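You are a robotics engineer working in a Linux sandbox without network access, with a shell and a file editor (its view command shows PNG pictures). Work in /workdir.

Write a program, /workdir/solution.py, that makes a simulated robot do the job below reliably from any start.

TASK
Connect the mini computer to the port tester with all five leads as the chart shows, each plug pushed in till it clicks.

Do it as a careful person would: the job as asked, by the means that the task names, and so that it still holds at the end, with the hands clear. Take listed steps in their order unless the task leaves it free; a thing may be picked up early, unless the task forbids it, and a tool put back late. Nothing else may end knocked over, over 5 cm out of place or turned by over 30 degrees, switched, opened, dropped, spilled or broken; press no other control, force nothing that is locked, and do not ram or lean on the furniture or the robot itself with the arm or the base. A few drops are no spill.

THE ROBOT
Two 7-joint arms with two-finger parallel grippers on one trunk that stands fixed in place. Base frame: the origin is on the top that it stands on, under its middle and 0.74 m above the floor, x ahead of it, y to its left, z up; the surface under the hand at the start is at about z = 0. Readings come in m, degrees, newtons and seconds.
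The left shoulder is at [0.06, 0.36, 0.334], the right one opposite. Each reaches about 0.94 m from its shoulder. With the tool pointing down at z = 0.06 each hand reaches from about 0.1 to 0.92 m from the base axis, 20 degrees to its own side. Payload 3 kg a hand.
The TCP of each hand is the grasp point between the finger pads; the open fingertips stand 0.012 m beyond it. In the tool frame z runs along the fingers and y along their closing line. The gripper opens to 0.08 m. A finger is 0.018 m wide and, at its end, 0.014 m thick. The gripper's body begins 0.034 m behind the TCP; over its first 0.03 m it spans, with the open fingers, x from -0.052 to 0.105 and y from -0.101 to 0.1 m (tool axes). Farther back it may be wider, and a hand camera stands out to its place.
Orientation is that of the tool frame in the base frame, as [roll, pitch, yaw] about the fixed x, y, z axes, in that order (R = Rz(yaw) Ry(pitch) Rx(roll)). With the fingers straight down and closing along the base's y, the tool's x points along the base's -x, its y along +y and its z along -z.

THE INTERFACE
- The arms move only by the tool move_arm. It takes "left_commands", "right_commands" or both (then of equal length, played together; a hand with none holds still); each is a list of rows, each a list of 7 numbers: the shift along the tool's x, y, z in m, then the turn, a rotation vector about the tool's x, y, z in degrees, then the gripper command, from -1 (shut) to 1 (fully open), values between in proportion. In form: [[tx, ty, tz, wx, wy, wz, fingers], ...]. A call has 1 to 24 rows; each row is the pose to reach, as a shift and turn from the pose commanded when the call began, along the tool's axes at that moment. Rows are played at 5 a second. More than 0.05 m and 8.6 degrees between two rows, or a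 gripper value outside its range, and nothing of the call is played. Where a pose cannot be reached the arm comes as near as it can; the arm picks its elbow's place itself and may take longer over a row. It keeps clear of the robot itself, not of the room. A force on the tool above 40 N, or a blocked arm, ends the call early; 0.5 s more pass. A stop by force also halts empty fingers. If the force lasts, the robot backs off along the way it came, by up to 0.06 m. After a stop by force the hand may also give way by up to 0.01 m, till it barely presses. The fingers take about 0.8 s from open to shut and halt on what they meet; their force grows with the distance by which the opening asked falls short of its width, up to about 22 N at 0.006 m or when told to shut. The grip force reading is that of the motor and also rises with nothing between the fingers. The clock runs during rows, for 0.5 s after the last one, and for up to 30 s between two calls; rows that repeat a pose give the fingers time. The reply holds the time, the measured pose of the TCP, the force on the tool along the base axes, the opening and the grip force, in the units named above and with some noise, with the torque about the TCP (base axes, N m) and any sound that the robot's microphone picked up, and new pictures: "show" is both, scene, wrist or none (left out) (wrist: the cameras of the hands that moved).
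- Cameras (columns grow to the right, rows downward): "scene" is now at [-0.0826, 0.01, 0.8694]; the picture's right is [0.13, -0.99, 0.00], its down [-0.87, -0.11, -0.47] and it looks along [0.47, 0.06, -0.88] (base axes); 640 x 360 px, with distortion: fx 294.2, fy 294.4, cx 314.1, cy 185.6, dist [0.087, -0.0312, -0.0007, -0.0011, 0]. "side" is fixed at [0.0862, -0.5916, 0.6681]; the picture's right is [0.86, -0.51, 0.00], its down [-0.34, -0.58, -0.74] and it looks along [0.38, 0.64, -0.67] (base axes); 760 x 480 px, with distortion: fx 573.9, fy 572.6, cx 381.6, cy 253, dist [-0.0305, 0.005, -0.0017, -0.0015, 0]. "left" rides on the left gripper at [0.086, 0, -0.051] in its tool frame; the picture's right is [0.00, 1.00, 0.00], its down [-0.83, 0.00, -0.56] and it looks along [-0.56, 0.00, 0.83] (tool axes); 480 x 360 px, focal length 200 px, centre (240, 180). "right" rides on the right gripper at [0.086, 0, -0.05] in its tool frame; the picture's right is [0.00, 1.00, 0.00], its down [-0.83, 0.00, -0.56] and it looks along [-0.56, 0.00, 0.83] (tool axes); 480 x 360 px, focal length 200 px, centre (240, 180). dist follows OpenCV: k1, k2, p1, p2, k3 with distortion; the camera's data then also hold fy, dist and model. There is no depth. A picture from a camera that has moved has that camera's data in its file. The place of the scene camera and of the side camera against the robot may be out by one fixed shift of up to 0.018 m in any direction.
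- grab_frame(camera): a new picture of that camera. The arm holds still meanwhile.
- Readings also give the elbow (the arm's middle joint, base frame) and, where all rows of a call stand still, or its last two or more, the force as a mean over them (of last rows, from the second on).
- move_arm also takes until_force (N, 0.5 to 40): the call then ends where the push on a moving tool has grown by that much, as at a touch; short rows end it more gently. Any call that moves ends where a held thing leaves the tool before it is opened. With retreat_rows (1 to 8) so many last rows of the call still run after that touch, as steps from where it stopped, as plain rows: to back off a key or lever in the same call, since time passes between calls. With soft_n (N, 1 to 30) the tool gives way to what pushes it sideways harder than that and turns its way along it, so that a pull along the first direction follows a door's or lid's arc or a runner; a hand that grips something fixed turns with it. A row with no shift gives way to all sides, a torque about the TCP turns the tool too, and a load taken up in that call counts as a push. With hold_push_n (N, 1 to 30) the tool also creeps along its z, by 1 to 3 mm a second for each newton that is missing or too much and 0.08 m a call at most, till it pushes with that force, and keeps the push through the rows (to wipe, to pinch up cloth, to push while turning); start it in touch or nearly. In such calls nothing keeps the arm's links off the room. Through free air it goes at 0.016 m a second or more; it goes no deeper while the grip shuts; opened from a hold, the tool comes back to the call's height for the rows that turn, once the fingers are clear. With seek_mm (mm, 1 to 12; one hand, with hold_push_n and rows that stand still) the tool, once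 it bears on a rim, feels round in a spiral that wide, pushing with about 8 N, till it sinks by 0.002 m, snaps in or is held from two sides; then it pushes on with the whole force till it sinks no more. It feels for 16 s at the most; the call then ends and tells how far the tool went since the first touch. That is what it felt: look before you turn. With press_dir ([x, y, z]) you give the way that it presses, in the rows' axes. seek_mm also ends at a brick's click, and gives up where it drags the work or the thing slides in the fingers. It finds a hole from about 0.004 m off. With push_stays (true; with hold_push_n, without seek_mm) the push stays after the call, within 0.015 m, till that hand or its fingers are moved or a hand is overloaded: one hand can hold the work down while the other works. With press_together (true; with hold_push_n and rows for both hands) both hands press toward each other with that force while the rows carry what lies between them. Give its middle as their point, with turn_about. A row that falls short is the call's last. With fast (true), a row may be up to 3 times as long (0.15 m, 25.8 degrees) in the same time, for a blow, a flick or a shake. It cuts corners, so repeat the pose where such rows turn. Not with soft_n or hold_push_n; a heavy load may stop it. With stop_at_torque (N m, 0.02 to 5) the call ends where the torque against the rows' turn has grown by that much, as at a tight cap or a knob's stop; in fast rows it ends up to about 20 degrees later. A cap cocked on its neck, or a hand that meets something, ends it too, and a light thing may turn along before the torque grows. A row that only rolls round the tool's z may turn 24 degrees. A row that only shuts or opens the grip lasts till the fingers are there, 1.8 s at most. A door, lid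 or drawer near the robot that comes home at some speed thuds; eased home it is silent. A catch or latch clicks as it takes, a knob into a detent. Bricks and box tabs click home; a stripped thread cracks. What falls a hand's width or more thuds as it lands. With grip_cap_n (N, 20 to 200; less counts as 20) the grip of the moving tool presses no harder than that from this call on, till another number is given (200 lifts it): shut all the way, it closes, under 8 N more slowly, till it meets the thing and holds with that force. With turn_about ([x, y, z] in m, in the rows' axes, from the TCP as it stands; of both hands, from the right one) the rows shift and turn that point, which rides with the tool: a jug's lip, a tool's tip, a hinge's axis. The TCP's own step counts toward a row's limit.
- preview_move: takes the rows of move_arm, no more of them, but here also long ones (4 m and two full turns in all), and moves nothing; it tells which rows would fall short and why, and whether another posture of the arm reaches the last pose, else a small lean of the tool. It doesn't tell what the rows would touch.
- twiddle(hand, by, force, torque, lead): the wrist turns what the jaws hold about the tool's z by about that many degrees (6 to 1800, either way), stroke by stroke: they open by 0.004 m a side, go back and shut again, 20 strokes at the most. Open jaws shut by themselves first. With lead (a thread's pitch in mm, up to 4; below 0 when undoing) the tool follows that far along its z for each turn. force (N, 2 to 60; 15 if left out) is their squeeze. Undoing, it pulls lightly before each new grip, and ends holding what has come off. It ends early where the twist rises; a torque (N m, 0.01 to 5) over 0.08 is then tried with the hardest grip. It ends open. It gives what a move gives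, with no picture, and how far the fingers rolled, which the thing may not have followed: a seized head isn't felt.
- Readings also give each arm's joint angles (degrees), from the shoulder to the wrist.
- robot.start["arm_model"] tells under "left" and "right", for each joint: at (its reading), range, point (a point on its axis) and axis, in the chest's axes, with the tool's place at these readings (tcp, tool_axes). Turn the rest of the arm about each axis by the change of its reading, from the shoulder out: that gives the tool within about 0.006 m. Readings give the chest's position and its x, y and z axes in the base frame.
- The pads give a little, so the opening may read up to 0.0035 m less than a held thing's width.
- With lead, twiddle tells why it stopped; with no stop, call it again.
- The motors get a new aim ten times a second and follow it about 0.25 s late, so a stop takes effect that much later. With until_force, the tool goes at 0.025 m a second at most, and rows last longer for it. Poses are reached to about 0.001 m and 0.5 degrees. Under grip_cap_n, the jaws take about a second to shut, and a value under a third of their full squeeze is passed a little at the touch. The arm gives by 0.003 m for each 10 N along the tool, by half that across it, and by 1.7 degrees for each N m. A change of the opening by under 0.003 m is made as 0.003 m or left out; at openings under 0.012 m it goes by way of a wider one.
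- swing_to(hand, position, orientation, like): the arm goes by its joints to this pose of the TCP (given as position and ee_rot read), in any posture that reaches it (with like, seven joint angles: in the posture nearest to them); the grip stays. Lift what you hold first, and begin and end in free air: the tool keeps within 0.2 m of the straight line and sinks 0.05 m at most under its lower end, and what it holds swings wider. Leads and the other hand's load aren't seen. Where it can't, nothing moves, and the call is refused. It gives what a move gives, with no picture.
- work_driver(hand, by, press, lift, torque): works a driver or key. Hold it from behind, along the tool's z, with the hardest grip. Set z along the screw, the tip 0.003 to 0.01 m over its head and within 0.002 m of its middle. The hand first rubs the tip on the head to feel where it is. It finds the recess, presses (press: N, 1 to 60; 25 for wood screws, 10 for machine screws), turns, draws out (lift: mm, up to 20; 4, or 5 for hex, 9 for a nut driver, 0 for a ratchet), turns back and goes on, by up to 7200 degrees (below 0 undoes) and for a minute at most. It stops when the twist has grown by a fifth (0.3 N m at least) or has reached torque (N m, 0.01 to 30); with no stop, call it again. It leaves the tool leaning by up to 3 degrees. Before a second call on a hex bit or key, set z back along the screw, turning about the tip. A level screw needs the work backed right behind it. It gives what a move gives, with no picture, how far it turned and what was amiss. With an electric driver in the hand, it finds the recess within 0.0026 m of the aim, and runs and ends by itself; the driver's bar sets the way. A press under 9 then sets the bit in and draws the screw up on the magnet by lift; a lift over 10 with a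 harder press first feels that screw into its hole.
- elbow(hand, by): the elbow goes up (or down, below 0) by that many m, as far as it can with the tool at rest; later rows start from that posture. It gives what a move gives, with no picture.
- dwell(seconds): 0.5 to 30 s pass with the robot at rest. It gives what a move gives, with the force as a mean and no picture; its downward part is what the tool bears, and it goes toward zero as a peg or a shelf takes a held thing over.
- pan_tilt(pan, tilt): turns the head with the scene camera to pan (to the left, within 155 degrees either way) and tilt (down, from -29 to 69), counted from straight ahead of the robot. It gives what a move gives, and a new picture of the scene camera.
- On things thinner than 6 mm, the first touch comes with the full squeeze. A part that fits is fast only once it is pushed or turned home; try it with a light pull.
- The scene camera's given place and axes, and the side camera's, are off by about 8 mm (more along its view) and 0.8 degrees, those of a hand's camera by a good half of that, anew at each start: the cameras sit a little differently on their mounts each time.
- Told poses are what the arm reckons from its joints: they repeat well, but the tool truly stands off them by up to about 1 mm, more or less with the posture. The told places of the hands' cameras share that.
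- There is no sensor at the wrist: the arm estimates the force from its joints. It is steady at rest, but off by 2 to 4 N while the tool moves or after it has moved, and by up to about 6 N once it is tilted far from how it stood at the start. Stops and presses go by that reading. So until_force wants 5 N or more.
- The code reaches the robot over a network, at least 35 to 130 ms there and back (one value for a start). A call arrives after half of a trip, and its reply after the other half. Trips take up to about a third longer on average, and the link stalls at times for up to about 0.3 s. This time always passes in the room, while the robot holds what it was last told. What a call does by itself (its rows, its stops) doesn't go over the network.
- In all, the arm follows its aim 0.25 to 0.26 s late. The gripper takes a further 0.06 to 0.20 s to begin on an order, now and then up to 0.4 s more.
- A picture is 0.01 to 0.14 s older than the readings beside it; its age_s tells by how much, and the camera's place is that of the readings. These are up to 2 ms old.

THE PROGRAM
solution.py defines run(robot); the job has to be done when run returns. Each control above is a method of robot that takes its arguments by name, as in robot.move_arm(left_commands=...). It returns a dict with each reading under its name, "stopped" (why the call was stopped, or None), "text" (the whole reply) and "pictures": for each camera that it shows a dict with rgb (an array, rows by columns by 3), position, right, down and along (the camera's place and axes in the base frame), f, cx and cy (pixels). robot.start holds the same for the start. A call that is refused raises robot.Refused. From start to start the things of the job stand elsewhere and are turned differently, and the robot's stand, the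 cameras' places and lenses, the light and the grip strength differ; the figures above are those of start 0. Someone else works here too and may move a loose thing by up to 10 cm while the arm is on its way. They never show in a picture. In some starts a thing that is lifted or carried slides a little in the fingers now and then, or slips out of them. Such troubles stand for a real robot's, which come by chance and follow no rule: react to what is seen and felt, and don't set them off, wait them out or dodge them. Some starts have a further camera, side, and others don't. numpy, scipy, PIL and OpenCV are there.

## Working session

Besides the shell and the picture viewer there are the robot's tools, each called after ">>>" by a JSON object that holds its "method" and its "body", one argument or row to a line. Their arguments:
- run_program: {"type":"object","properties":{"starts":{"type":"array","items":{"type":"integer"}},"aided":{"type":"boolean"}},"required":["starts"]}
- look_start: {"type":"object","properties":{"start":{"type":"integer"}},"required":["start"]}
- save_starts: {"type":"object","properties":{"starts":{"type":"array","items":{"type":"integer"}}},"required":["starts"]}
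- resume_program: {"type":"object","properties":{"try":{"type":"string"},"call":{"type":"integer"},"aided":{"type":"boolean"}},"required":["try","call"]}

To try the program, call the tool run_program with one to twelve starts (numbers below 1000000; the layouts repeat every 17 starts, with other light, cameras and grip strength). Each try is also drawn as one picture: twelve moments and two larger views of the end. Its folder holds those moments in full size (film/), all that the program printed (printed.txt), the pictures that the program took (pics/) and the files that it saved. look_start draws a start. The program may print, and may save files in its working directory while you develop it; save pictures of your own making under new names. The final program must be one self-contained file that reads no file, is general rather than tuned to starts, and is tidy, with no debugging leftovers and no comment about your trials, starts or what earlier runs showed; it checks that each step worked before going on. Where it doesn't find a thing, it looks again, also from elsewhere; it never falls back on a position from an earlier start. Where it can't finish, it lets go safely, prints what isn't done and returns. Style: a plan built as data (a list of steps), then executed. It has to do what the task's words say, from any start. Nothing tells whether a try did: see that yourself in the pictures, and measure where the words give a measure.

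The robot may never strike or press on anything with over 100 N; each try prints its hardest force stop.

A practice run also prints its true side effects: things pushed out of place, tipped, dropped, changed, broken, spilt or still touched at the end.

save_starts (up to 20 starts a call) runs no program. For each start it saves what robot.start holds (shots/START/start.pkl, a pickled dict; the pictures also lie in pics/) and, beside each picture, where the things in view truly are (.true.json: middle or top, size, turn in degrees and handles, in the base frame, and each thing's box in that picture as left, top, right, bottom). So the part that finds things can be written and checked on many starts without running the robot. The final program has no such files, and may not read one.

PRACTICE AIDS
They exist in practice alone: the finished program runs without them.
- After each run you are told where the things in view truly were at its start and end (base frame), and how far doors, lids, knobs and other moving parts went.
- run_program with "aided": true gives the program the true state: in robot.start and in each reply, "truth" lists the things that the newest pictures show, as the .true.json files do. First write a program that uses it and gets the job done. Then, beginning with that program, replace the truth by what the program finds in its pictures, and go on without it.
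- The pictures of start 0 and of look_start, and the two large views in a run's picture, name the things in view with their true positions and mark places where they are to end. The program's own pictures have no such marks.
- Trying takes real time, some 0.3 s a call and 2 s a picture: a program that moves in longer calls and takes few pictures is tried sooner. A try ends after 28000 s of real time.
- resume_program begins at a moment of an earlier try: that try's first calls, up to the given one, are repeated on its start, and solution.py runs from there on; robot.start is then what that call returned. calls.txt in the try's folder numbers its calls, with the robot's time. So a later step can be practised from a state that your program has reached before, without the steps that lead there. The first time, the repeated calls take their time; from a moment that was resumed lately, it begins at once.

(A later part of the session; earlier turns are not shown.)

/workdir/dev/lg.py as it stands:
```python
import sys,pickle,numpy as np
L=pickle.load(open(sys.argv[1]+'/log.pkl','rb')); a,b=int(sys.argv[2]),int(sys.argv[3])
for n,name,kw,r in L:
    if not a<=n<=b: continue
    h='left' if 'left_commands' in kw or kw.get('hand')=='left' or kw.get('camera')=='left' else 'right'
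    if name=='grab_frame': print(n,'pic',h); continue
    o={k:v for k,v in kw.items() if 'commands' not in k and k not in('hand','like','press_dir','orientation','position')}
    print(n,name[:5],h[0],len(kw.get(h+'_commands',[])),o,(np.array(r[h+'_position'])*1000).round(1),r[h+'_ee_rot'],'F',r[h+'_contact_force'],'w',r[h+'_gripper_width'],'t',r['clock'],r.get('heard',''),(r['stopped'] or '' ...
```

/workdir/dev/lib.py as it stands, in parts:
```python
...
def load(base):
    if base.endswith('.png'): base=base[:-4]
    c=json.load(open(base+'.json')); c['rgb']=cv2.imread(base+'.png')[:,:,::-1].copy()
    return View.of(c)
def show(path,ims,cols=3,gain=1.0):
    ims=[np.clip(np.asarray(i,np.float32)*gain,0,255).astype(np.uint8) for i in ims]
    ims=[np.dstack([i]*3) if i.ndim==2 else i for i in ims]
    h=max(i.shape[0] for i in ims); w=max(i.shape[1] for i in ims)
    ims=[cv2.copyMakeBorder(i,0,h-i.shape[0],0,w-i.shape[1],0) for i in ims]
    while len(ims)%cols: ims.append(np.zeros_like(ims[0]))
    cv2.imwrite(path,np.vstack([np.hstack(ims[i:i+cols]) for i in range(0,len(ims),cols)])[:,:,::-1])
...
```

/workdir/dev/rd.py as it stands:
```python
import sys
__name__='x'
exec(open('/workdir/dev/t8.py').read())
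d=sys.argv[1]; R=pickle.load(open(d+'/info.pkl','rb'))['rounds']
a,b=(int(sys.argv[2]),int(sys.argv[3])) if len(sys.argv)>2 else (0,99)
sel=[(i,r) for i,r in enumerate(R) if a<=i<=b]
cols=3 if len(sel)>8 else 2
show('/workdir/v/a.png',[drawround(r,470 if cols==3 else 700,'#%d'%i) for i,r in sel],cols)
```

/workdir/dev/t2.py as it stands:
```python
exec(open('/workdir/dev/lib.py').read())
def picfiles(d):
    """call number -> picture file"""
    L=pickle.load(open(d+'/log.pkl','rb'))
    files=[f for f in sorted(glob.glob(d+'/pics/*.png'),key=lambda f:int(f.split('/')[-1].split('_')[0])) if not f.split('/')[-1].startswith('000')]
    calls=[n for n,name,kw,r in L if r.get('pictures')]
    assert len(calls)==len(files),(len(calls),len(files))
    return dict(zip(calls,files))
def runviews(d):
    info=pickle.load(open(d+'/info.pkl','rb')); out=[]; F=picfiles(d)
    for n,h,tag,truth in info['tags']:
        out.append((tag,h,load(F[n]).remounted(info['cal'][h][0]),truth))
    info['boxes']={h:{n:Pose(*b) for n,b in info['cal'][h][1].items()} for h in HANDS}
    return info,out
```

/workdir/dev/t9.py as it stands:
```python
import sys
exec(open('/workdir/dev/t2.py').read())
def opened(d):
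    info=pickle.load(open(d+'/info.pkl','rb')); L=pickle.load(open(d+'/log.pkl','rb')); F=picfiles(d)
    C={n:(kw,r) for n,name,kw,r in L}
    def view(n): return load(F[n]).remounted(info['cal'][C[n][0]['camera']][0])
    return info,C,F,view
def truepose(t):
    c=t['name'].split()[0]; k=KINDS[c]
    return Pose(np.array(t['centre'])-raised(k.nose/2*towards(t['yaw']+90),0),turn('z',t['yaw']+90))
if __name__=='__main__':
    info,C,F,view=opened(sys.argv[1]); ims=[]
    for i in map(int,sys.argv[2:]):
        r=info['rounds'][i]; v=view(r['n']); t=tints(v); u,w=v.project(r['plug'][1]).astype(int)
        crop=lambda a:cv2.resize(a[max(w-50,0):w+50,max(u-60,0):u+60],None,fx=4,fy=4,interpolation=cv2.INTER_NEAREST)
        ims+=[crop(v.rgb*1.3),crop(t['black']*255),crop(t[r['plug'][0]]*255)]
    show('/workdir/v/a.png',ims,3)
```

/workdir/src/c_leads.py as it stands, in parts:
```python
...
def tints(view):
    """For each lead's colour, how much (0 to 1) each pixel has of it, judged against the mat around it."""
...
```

View /workdir/v/a.png

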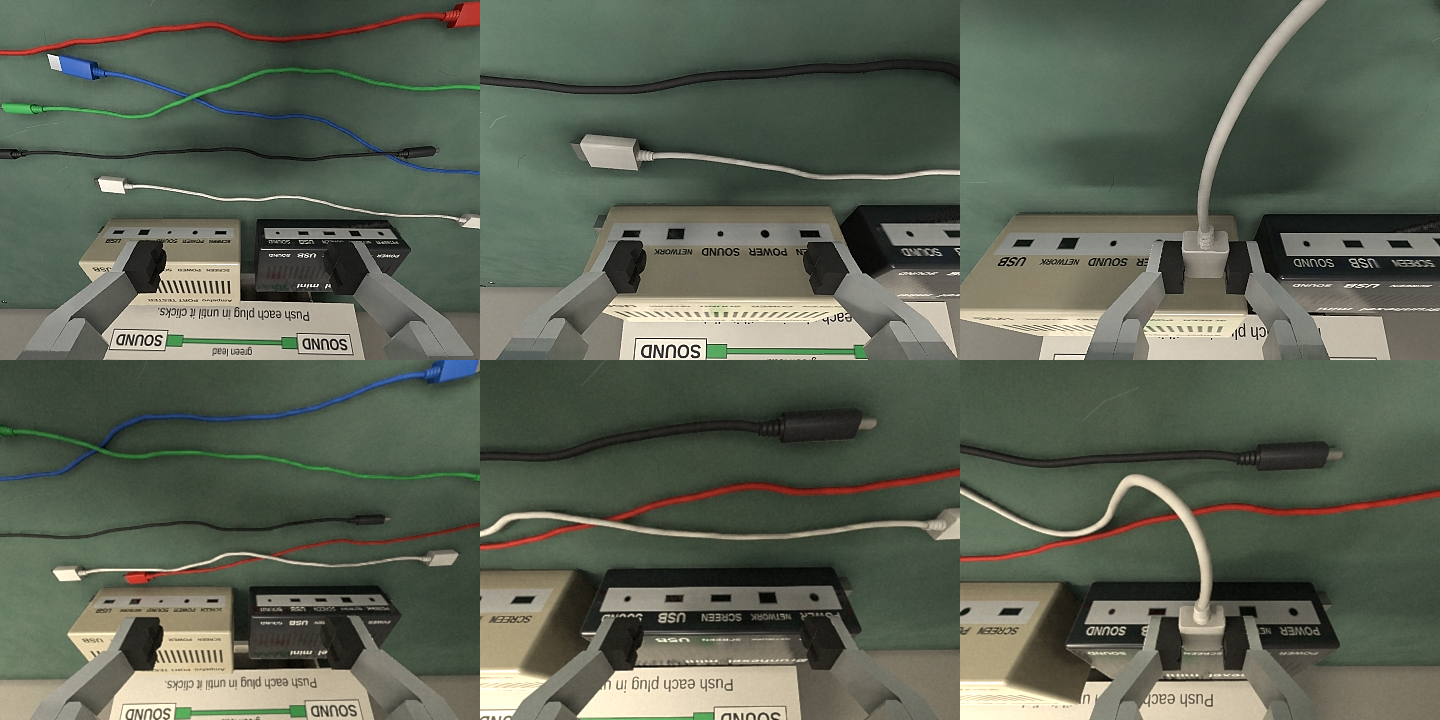

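```bash
cd /workdir; cut -c1-140 runs/008_start7/printed.txt | grep -v -E "touch|seek" | head -70; echo;  cut -c1-140 runs/008_start15/printed.txt | grep -v -E "touch|seek" | uniq -c | head -30; python dev/rd.py runs/008_start7 0 23
```

```text
#0 call 28  red [412. -99.] h-81 s1.28 hindrance 0.089
('red', 'tester') there is no way to get at the plug
#1 call 34  red [412. -99.] h-80 s1.27 hindrance 0.088
('red', 'tester') ['land', 'drag', 'withdraw']
#2 call 47  red [412. -99.] h-80 s1.29 hindrance 0.078
('red', 'tester') there is no way to get at the plug
#3 call 53  red [412. -99.] h-82 s1.29 hindrance 0.079
('red', 'tester') there is no way to get at the plug
#4 call 59  white [ 371. -197.] h-87 s1.28 hindrance 0.027
('white', 'tester') ['land', 'drag', 'withdraw']
#5 call 72  white [381. 314.] h87 s1.24 hindrance 0.000
('white', 'computer') ['pick_up', 'bring_to_socket', 'push_home', 'let_go']
#6 call 89  black [322. 202.] h93 s0.89 hindrance 0.000
('black', 'computer') ['pick_up', 'bring_to_socket', 'push_home', 'let_go']
#7 call 108  black [ 322. -206.] h-82 s1.04 hindrance 0.004
('black', 'tester') ['land', 'drag', 'withdraw']
#8 call 119  black [ 307. -194.] h-71 s1.05 hindrance 0.004
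('black', 'tester') ['land', 'pinch', 'drag', 'withdraw']
#9 call 133  white [ 345. -183.] h-51 s1.29 hindrance 0.012
('white', 'tester') ['land', 'pinch', 'drag', 'withdraw']
#10 call 148  white [ 316. -117.] h-45 s1.29 hindrance 0.009
('white', 'tester') ['land', 'drag', 'withdraw']
('white', 'tester') the lead resists: stopped in row 11 (left hand): the arm was blocked (arm near the robot's body); the commanded pose is 
#11 call 159  white [300. -94.] h-27 s1.29 hindrance 0.006
('white', 'tester') ['land', 'drag', 'withdraw']
#12 call 170  white [300. -95.] h-25 s1.29 hindrance 0.000
('white', 'tester') ['land', 'drag', 'withdraw']
#13 call 181  white [300. -97.] h-17 s1.28 hindrance 0.005
('white', 'tester') ['land', 'drag', 'withdraw']
#14 call 192  white [301. -97.] h-17 s1.29 hindrance 0.011
('white', 'tester') ['land', 'drag', 'withdraw']
#15 call 207  white [301. -97.] h-16 s1.28 hindrance 0.011
('white', 'tester') ['land', 'drag', 'withdraw']
#16 call 218  white [301. -97.] h-16 s1.29 hindrance 0.002
('white', 'tester') ['land', 'drag', 'withdraw']
#17 call 229  white [299. -99.] h-15 s1.29 hindrance 0.005
('white', 'tester') ['land', 'drag', 'withdraw']
('green', 'computer') swing_to was refused: it found no way there; nothing moved
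#18 call 259  green [272. 313.] h67 s1.29 hindrance 0.000
('green', 'computer') ['pick_up', 'bring_to_socket', 'push_home', 'let_go']
#19 call 278  white [ 269. -183.] h-50 s1.29 hindrance 0.009
('white', 'tester') ['land', 'pinch', 'drag', 'withdraw']
#20 call 292  white [ 269. -184.] h-55 s1.29 hindrance 0.007
('white', 'tester') ['land', 'pinch', 'drag', 'withdraw']
#21 call 306  white [ 267. -107.] h-27 s1.30 hindrance 0.008
('white', 'tester') ['land', 'drag', 'withdraw']
('white', 'tester') the lead resists: stopped in row 7 (left hand): the force on the tool passed its limit at 40 N (the readings are from af
#22 call 321  white [ 267. -108.] h-25 s1.30 hindrance 0.011
('white', 'tester') ['land', 'drag', 'withdraw']
#23 call 336  white [ 246. -147.] h-41 s1.31 hindrance 0.012
('white', 'tester') ['land', 'drag', 'withdraw']
#24 call 351  white [ 230. -139.] h-40 s1.30 hindrance 0.013
('white', 'tester') ['land', 'drag', 'withdraw']
#25 call 366  white [ 229. -139.] h-40 s1.30 hindrance 0.006
('white', 'tester') ['land', 'drag', 'withdraw']
#26 call 375  blue [183. 243.] h78 s1.22 hindrance 0.016
('blue', 'computer') ['land', 'drag', 'withdraw']
#27 call 390  blue [205. 234.] h73 s1.25 hindrance 0.017
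('blue', 'computer') ['land', 'drag', 'withdraw']
#28 call 399  blue [237. 224.] h65 s1.24 hindrance 0.006
('blue', 'computer') ['land', 'drag', 'withdraw']
#29 call 410  blue [263. 224.] h75 s1.17 hindrance 0.011
('blue', 'computer') ['land', 'drag', 'withdraw']
#30 call 425  blue [263. 225.] h74 s1.28 hindrance 0.000
('blue', 'computer') ['pick_up', 'bring_to_socket', 'push_home', 'let_go']
None swing_to was refused: it found no way there; nothing moved
None swing_to was refused: it found no way there; nothing moved
None swing_to was refused: it found no way there; nothing moved
None swing_to was refused: it found no way there; nothing moved
None swing_to was refused: it found no way there; nothing moved

      4 None swing_to was refused: it found no way there; nothing moved
      1 #0 call 84  black [342. 289.] h78 s0.87 hindrance 0.022
      1 ('black', 'computer') ['land', 'pinch', 'drag', 'withdraw']
      9 None swing_to was refused: it found no way there; nothing moved
      1 #1 call 223  green [397. 312.] h80 s1.30 hindrance 0.064
      1 ('green', 'computer') ['land', 'drag', 'withdraw']
     13 None swing_to was refused: it found no way there; nothing moved
      1 #2 call 401  green [323. 336.] h71 s1.31 hindrance 0.010
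      1 ('green', 'computer') ['land', 'drag', 'withdraw']
     24 None swing_to was refused: it found no way there; nothing moved
      1 BUDGET
      1 real 1260 s {'swing_to': (55, 37), 'move_arm': (359, 809), 'grab_frame': (286, 252)}
```

View /workdir/v/a.png

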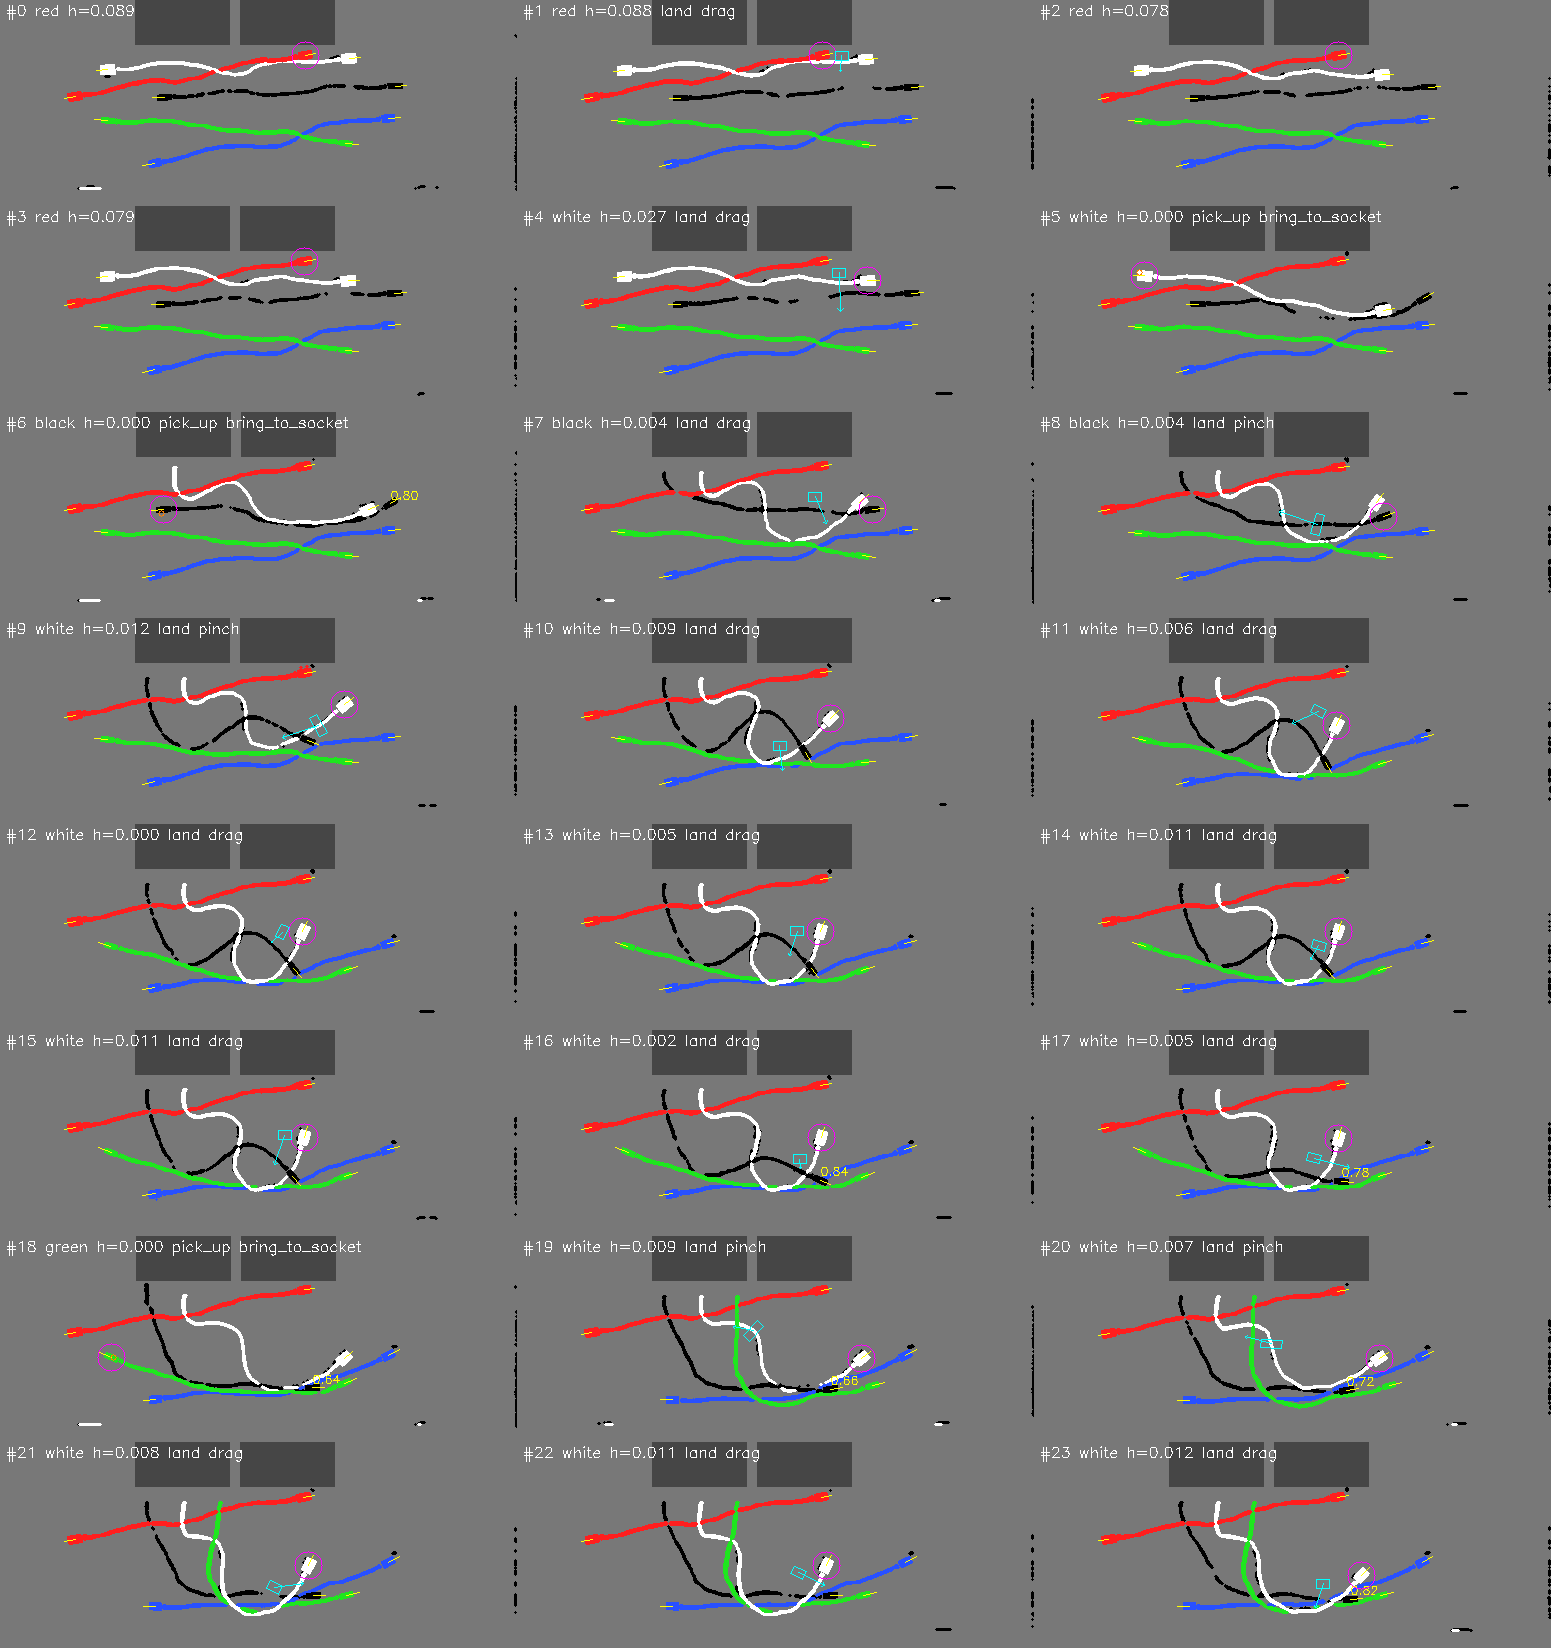

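```bash
cd /workdir; python dev/t9.py runs/008_start7 13 14 19 22
```

```text
(no output)
```

View /workdir/v/a.png

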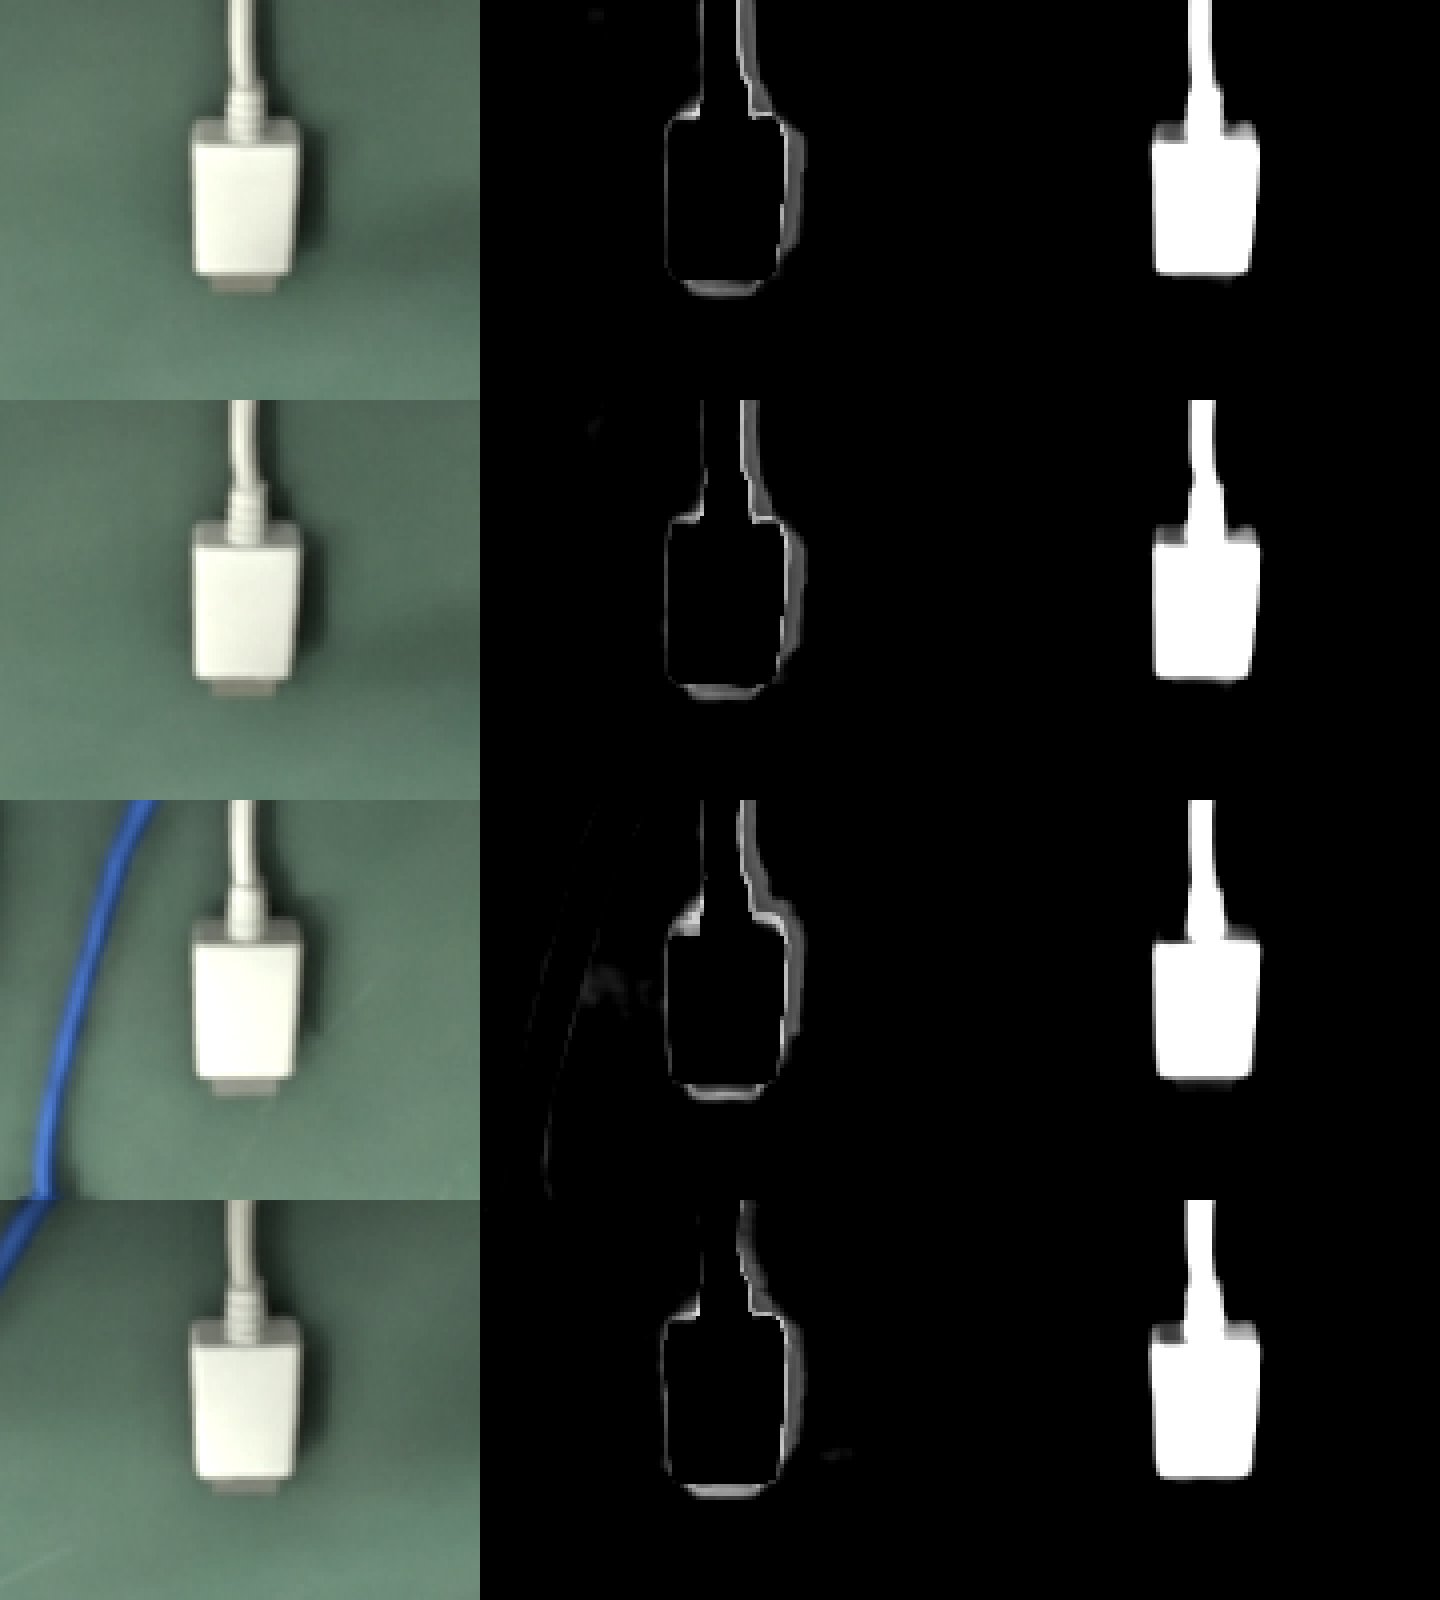

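```bash
cd /workdir; cat > dev/t10.py <<'E'
import sys
__name__='x'
exec(open('/workdir/dev/t9.py').read())
ims=[]
for d,i,back in (('runs/008_start7',2,1),('runs/008_start7',22,1),('runs/008_start5',10,1),('runs/008_start15',0,2)):
    info,C,F,view=opened(d)
    n=info['rounds'][i]['n']; ns=sorted(k for k in F if k<=n)
    v=view(ns[-1-back]); up=lambda a:cv2.resize(a[:240],None,fx=1.7,fy=1.7,interpolation=cv2.INTER_CUBIC)
    ims+=[up(v.rgb*1.5),up(tints(v)['black']*255)]
show('v/a.png',ims,2)
E
python dev/t10.py
```

```text
(no output)
```

View /workdir/v/a.png

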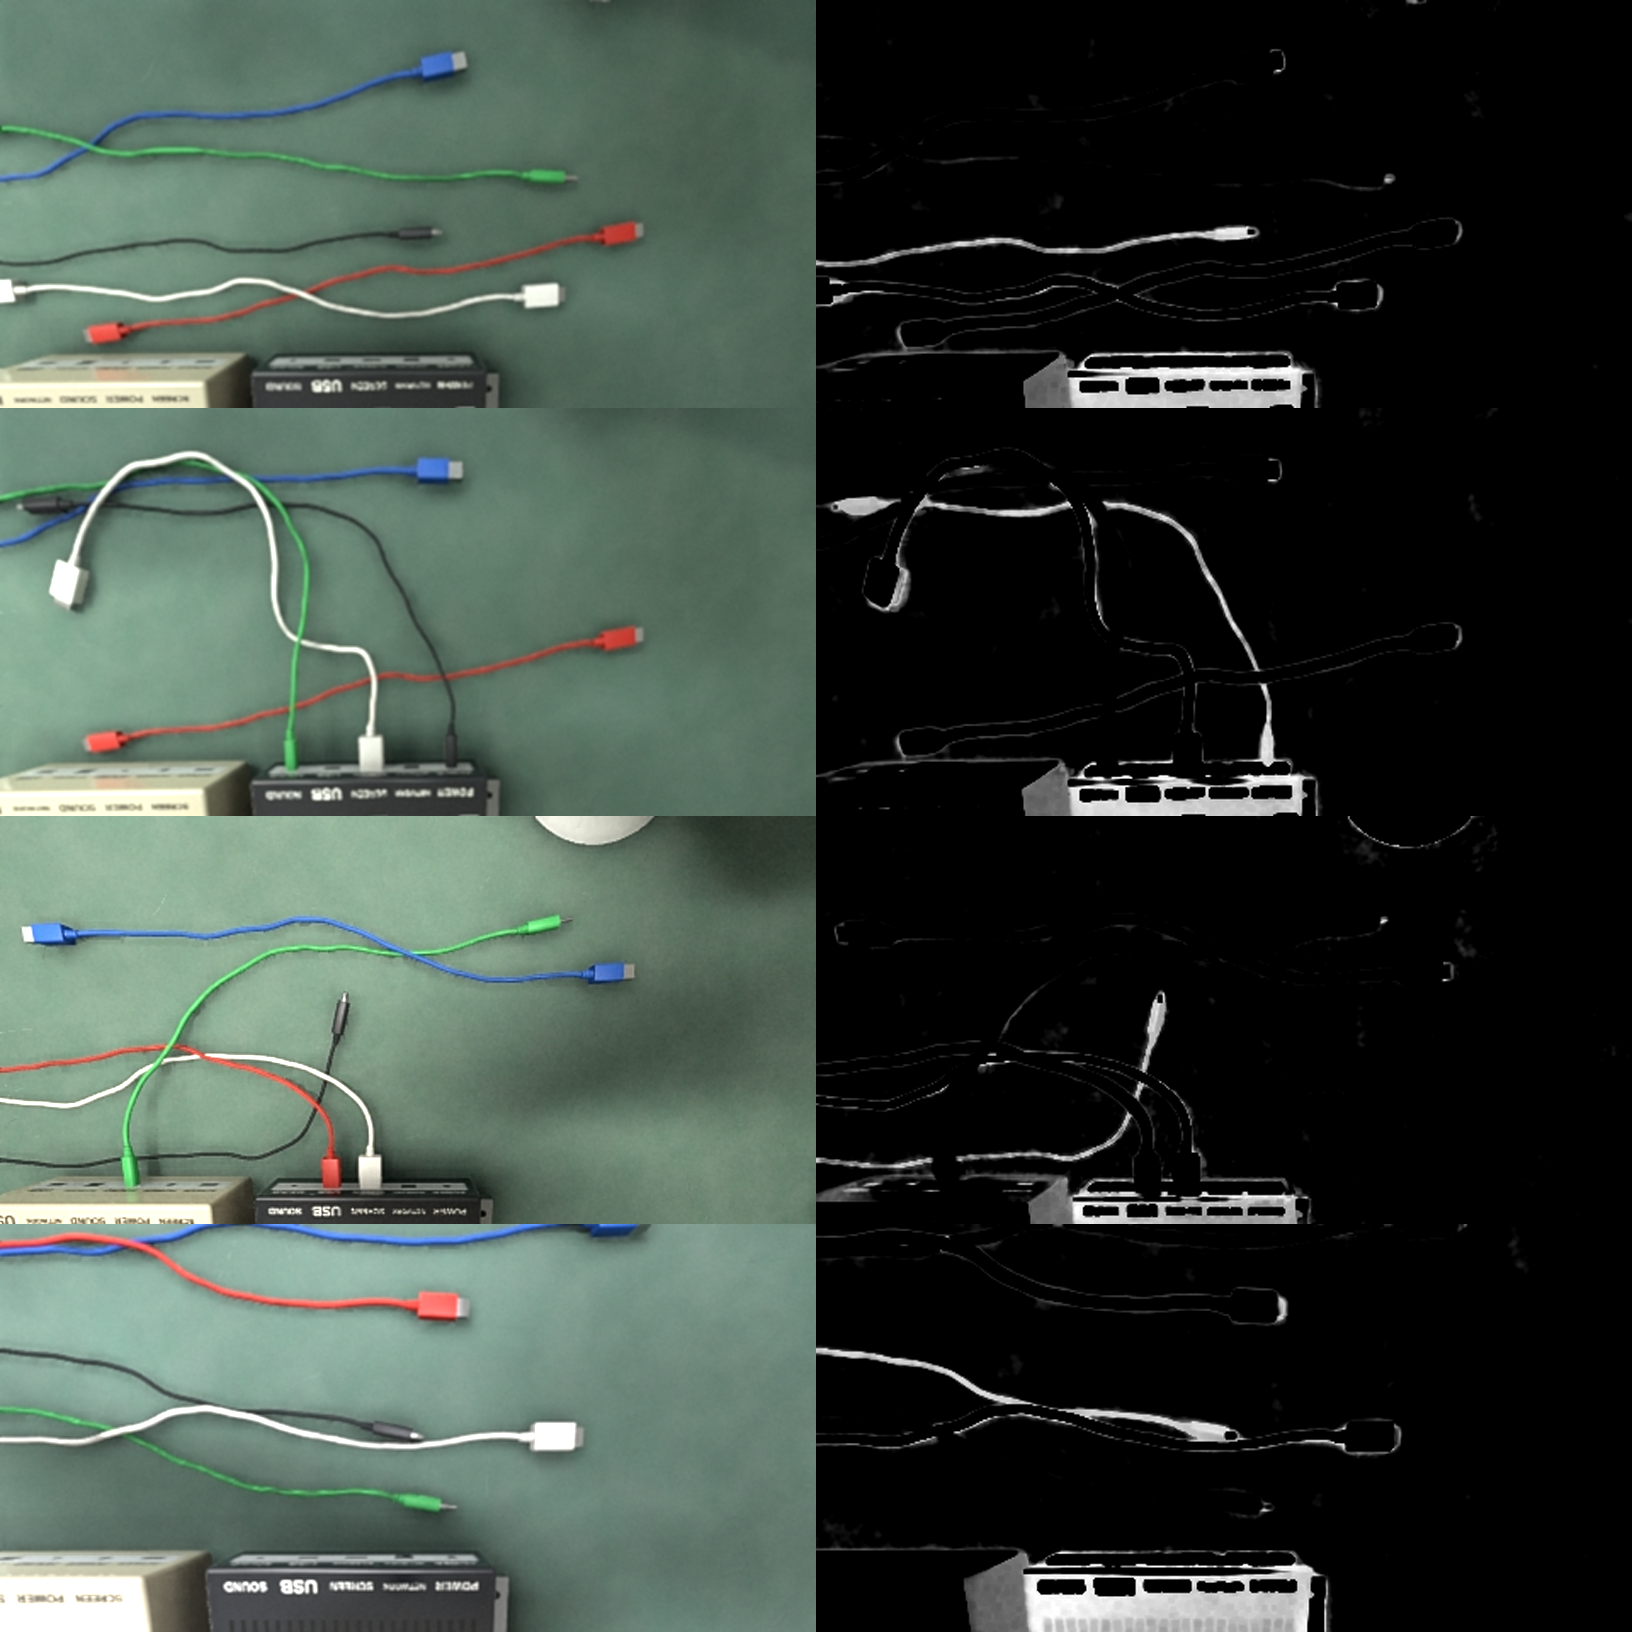

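```bash
cd /workdir; python dev/lg.py runs/008_start15 20 45 j | cut -c1-300; grep -n -i refus runs/008_start15/calls.txt | head -3; sed -n 25,34p runs/008_start15/calls.txt | cut -c1-400
```

```text
20 pic right
21 move_ r 9 {} [392.  199.3 249.7] [179.7, -25.2, 179.9] F [0.3, 3.1, -1.5] w 0.0799 t 38.7    [52.7, 31.3, 1.1, 85.5, 20.1, 79.2, 47.3]
22 pic right
23 move_ r 12 {} [ 392.1 -200.2  250.4] [180.0, -25.0, 179.8] F [1.0, 0.8, -1.9] w 0.0799 t 42.0    [37.5, -11.1, -15.9, 141.2, 6.7, 72.8, 19.4]
24 pic right
25 move_ r 5 {} [ 336.6 -269.6  199.8] [-179.9, -25.0, -179.7] F [0.2, 1.3, -0.2] w 0.0799 t 44.3    [32.4, -18.8, -18.4, 157.0, 0.8, 65.0, 15.4]
26 pic right
27 move_ r 9 {} [ 3.378e+02 -3.000e-01  2.001e+02] [-180.0, -25.1, 179.8] F [-0.2, 0.3, 1.0] w 0.0799 t 47.5    [47.5, 4.7, -1.5, 132.1, 20.3, 62.6, 33.7]
28 pic right
29 move_ r 9 {} [336.4 270.1 200. ] [-180.0, -24.7, 180.0] F [1.1, -0.2, -0.3] w 0.0799 t 50.7    [58.5, 39.9, 3.1, 79.1, 20.2, 74.5, 53.2]
30 pic right
31 move_ r 5 {} [430.7 297.9 201.1] [179.7, -24.8, -179.8] F [0.6, -0.4, -1.2] w 0.0799 t 53.0    [53.8, 70.3, 3.9, 25.2, 17.0, 98.5, 55.9]
33 move_ r 5 {} [391.6 199.  249.1] [-179.6, -25.1, 179.9] F [0.3, 2.1, -1.7] w 0.0799 t 55.4    [47.3, 31.7, 8.0, 85.3, 16.1, 79.0, 49.4]
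34 pic right
35 move_ r 12 {} [ 391.3 -199.7  249.2] [-180.0, -25.2, -179.9] F [1.8, 1.4, -1.7] w 0.0799 t 58.5    [26.4, -10.6, -4.9, 141.2, 8.5, 73.1, 17.6]
36 pic right
37 move_ r 5 {} [ 336.  -269.3  200.6] [-180.0, -25.1, -179.9] F [0.5, 1.5, -0.8] w 0.0799 t 60.7    [22.3, -18.1, -7.8, 157.0, 4.3, 65.4, 12.6]
38 pic right
39 move_ r 9 {} [ 3.384e+02 -1.000e-01  1.999e+02] [179.8, -24.7, 179.7] F [1.8, -0.1, -0.3] w 0.0799 t 63.9    [37.3, 4.6, 8.9, 132.4, 19.5, 61.8, 34.5]
40 pic right
41 move_ r 9 {} [337.  269.6 199.6] [180.0, -25.1, 179.9] F [-0.4, -0.7, -2.1] w 0.0799 t 67.2    [52.0, 40.6, 11.7, 79.1, 14.9, 73.7, 56.1]
42 pic right
43 move_ r 5 {} [429.3 298.  200. ] [179.9, -24.8, -179.7] F [-0.2, -0.5, 0.3] w 0.0799 t 69.5    [52.1, 70.8, 11.3, 24.8, 10.1, 98.5, 57.1]
45 move_ r 5 {} [391.8 199.1 249.5] [-180.0, -25.0, 179.8] F [-0.2, 0.9, -1.3] w 0.0799 t 71.8    [40.9, 32.1, 16.2, 85.9, 12.3, 77.7, 51.8]
25 44.3 s move_arm
26 44.4 s grab_frame
27 47.5 s move_arm
28 47.6 s grab_frame
29 50.7 s move_arm
30 50.8 s grab_frame
31 53.0 s move_arm
32 55.4 s move_arm
33 55.5 s grab_frame
34 58.5 s move_arm
```

```bash
cd /workdir; python - <<'E'
import pickle,glob,numpy as np
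for d in sorted(glob.glob('runs/00[678]*')):
    L=pickle.load(open(d+'/log.pkl','rb')); last=0
    for i,(n,name,kw,r) in enumerate(L):
        s=r.get('stopped') or ''
        h='left' if 'left_commands' in kw or kw.get('hand')=='left' else 'right'
        if s and 'changed by as much' not in s and 'it sank' not in s and d[-2:]!='15':
            print(d[5:],n,h[0],np.round(np.array(r[h+'_position'])*1000),r[h+'_ee_rot'],np.round(r[h+'_joint angles']),s[28:110])
E
python dev/st.py runs/008_start{1,5,7,9,10} | cut -c1-400
```

```text
006_start17 74 r [373. 194.  28.] [179.8, 20.0, 180.0] [ 67.  41.  -6. 110. -36.  24.  96.] ): the force on the tool passed its limit at 40 N (the readings are from after the
007_start34 37 l [ 334. -190.   23.] [179.9, 0.0, -179.9] [ 63.  40.   0. 111.  -0.  30.  64.] : the force on the tool passed its limit at 40 N (the readings are from after the 
007_start34 62 r [396. 287.  18.] [-179.8, 0.1, 180.0] [ 55.  58.  10.  77. -12.  46.  69.] d): the force on the tool passed its limit at 88 N (the readings are from after th
007_start34 78 r [204. 243.  22.] [-179.4, 0.0, -179.9] [ 66.  41.  10. 109. -13.  32.  85.] ): the force on the tool passed its limit at 40 N (the readings are from after the
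007_start36 38 r [378. 188.  24.] [179.9, -0.2, 162.4] [ 54.  42.   6. 106.  -8.  32.  82.] ): the force on the tool passed its limit at 40 N (the readings are from after the
007_start36 46 r [346. 148.  24.] [180.0, 0.1, 179.9] [ 52.  36.   8. 118. -12.  26.  69.] ): the force on the tool passed its limit at 40 N (the readings are from after the
007_start36 62 r [219. 109.  25.] [-179.9, -0.2, -179.9] [ 67.  27.   3. 136.  -5.  17.  74.] ): the force on the tool passed its limit at 40 N (the readings are from after the
007_start41 21 l [ 420. -123.   28.] [-179.6, 10.5, -179.6] [ 64.  37. -10. 118.  -8.  19.  64.] : the force on the tool passed its limit at 40 N (the readings are from after the 
007_start41 37 l [ 346. -298.   23.] [180.0, 0.0, 179.9] [67. 54. -1. 82.  1. 44. 66.] : the force on the tool passed its limit at 40 N (the readings are from after the 
007_start41 61 r [323. 207.  23.] [-179.9, 0.0, -180.0] [ 54.  42.  11. 108. -15.  32.  75.] ): the force on the tool passed its limit at 40 N (the readings are from after the
007_start42 53 r [410. 196.  26.] [180.0, 9.8, 179.6] [ 53.  44.   5. 103. -24.  30.  78.] ): the force on the tool passed its limit at 40 N (the readings are from after the
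007_start42 61 r [373. 204.  23.] [180.0, 0.0, 180.0] [ 50.  44.  12. 103. -15.  34.  70.] ): the force on the tool passed its limit at 40 N (the readings are from after the
007_start42 77 r [261. 221.  21.] [-179.9, 0.1, 179.9] [ 64.  40.   6. 110.  -8.  30.  77.] ): the force on the tool passed its limit at 40 N (the readings are from after the
007_start48 21 l [ 366. -115.   28.] [-179.6, 10.7, -179.7] [ 63.  33.  -6. 125. -20.  17.  78.] : the force on the tool passed its limit at 40 N (the readings are from after the 
007_start48 28 l [ 310. -148.   23.] [-179.9, -0.2, -180.0] [ 58.  35.   5. 121.  -7.  24.  68.] : the force on the tool passed its limit at 40 N (the readings are from after the 
007_start48 29 l [ 310. -154.   23.] [-179.9, -0.2, -180.0] [ 58.  35.   5. 120.  -7.  25.  69.] : the force on the tool passed its limit at 40 N (the readings are from after the 
007_start48 53 r [349. 179.  22.] [180.0, 10.0, 179.8] [ 62.  39.  -0. 114. -22.  24.  82.] ): the force on the tool passed its limit at 40 N (the readings are from after the
007_start48 69 r [303. 188.  26.] [-180.0, 0.1, 179.9] [ 58.  38.   7. 114. -10.  28.  73.] ): the force on the tool passed its limit at 40 N (the readings are from after the
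008_start1 82 l [338. 191. 247.] [-180.0, -25.1, 179.7] [ 82. -32. -55. 149. -12.  72.  41.] ): the arm was blocked (forearm on something outside); the commanded pose is now t
008_start1 83 l [339. 192. 249.] [-180.0, -25.0, 179.8] [ 81. -32. -55. 149. -12.  73.  41.]  was blocked; the commanded pose is now the measured one
008_start1 84 l [338. 194. 248.] [179.8, -25.1, 179.6] [ 81. -32. -55. 149. -12.  73.  41.] : the arm was blocked (forearm on something outside); the commanded pose is now th
008_start1 125 r [309. 251.  15.] [-179.9, 0.0, -89.7] [ 91.  50. -24.  98.  31.  39. -41.] ): the force on the tool passed its limit at 40 N (the readings are from after the
008_start1 176 l [339. 165. 248.] [179.7, -24.5, 179.6] [ 89. -32. -59. 147. -12.  71.  45.] ): the arm was blocked (forearm on something outside); the commanded pose is now t
008_start1 196 l [ 261. -209.   14.] [179.9, 12.2, 130.6] [ 68.  39.   1. 119. -24.  11.  42.] : the force on the tool passed its limit at 40 N (the readings are from after the 
008_start7 152 l [207. -13.  16.] [179.9, 19.8, 179.9] [122.  33. -38. 154.  19.  -1.  70.] ): the arm was blocked (arm near the robot's body); the commanded pose is now the 
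008_start7 312 l [223. -56.  15.] [-180.0, 0.0, -27.0] [  67.   25.    1.  144.   -2.   10. -137.] : the force on the tool passed its limit at 40 N (the readings are from after the 
t1 0 ok lean 19 rel 171; t1 5 ok lean 19 rel 158; t1 6 drag lean 0 rel -11 len 74 z 0.2 0.4 0.0 hand): the force on the tool changed by as much as was asked; the
t1 8 drag lean 0 rel -100 len 38 z 0.5 1.9 0.0 and): the force on the tool passed its limit at 40 N (the reading
t1 10 ok lean 19 rel -153; t1 12 ok lean 0 rel 46; t1 14 ok lean 0 rel 133; t1 18 ok lean 0 rel -154; t5 0 ok lean 0 rel -169; t5 3 ok lean -29 rel 22; t5 5 ok lean -29 rel 0; t5 6 ok lean 19 rel -171; t5 7 ok lean 19 rel -152; t5 8 ok lean 0 rel -104; t5 10 ok lean 0 rel -93; t5 12 ok lean -29 rel 15; t5 13 not dragged
t5 14 not dragged
t5 15 pinch lean 0 rel 156 len 113 z 9.8 10.8 0.0028 
t5 18 ok lean 0 rel -153; t5 21 ok lean 0 rel -38; t5 22 ok lean 0 rel -162; t5 24 pinch lean 0 rel 165 len 87 z 9.4 9.7 0.0026 
t5 25 not dragged
t5 26 ok lean 0 rel -103; t7 1 ok lean -29 rel -4; t7 4 ok lean 19 rel -178; t7 7 ok lean 19 rel -156; t7 8 pinch lean 0 rel 178 len 86 z 11.0 10.2 0.0027 
t7 9 pinch lean 0 rel 168 len 79 z 9.8 10.8 0.0029 
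t7 10 drag lean 19 rel -174 len 52 z 0.6 0.5 0.0 and): the arm was blocked (arm near the robot's body); the comman
t7 11 ok lean 0 rel 143; t7 12 ok lean 0 rel -109; t7 13 ok lean 19 rel 162; t7 14 ok lean 0 rel -15; t7 15 ok lean 19 rel 161; t7 16 ok lean 19 rel -178; t7 17 ok lean 0 rel 90; t7 19 pinch lean 0 rel 30 len 43 z 9.9 9.7 0.0027 
t7 20 pinch lean 0 rel 78 len 57 z 9.3 10.0 0.0029 
t7 21 drag lean 0 rel 123 len 62 z -0.5 1.9 0.0 nd): the force on the tool passed its limit at 40 N (the readings
t7 22 ok lean 0 rel 88; t7 23 ok lean 19 rel 162; t7 24 ok lean 19 rel 177; t7 25 ok lean 0 rel 161; t7 26 ok lean 0 rel -115; t7 27 ok lean 0 rel -94; t7 28 ok lean 0 rel 10; t7 29 ok lean 0 rel 167; t7 31 ok lean 19 rel 151; t7 32 ok lean 19 rel -177; t9 0 ok lean 19 rel 171; t9 1 ok lean 0 rel -153; t9 2 ok lean 19 rel 171; t9 4 ok lean 0 rel 22; t9 8 ok lean 0 rel -153; t9 9 ok lean 0 rel -166
t9 19 ok lean 0 rel -178; 10 0 ok lean 19 rel 151; 10 1 ok lean 19 rel 160; 10 2 ok lean 19 rel -167; 10 8 ok lean 0 rel 75; 10 10 ok lean 0 rel -108; 
black along [ 5.   1.3  1.4  0.9  0.3  0.4 -0.4 -0.9  2.1] lat [-0.  -2.2  0.5 -0.4 -0.2  1.4  1.1 -2.3 -0.8] head [-1. -0.  0.  1.  0. -0. -0.  1.  1.] tilt [90. 90. 90. 90. 90. 90. 90. 90. 90.] z [6. 6. 6. 6. 6. 6. 6. 6. 6.]
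blue along [ 0.1 -0.3 -1.2  0.5 -0.4 -0.8  0.6  1.4 -1.4] lat [-0.9 -2.3  0.  -1.4 -0.8  0.8  1.8 -0.3 -1.5] head [ 0.  1. -0. -1. -1.  0. -0.  0. -0.] tilt [90. 90. 90. 90. 90. 90. 90. 90. 89.] z [7. 7. 7. 7. 7. 7. 7. 7. 7.]
white along [ 5.7  1.1 -0.   0.6 -0.2  0.9  2.   0.8  7.6] lat [-2.3 -0.6 -1.  -0.2 -0.3  1.4  1.6 -1.9 -1.1] head [ 1.  1.  0. -0.  0.  1. -0.  0. -0.] tilt [90. 90. 90. 90. 90. 90. 90. 90. 90.] z [6. 6. 6. 6. 6. 6. 6. 6. 6.]
red along [0.2 0.9 1.1 0.5 1.2 0.5 0.3 2. ] lat [ 0.1 -2.1 -1.2  0.4  1.4  0.9 -2.1 -1.2] head [ 0.  0. -1.  1. -1. -0. -1.  0.] tilt [90. 90. 90. 90. 90. 90. 90. 90.] z [5. 5. 5. 5. 5. 5. 5. 5.]
green along [ 1.1  1.1  0.1  1.8 -0.3  0.2  0.7  1.5  1.4] lat [-2.4  0.2  0.3 -0.5 -1.5  0.9  1.8 -1.2 -1.5] head [ 1.  0.  1. -0. -0.  0. -1. -0. -1.] tilt [90. 90. 90. 90. 90. 90. 90. 90. 90.] z [5. 5. 5. 5. 5. 5. 5. 5. 5.]
```

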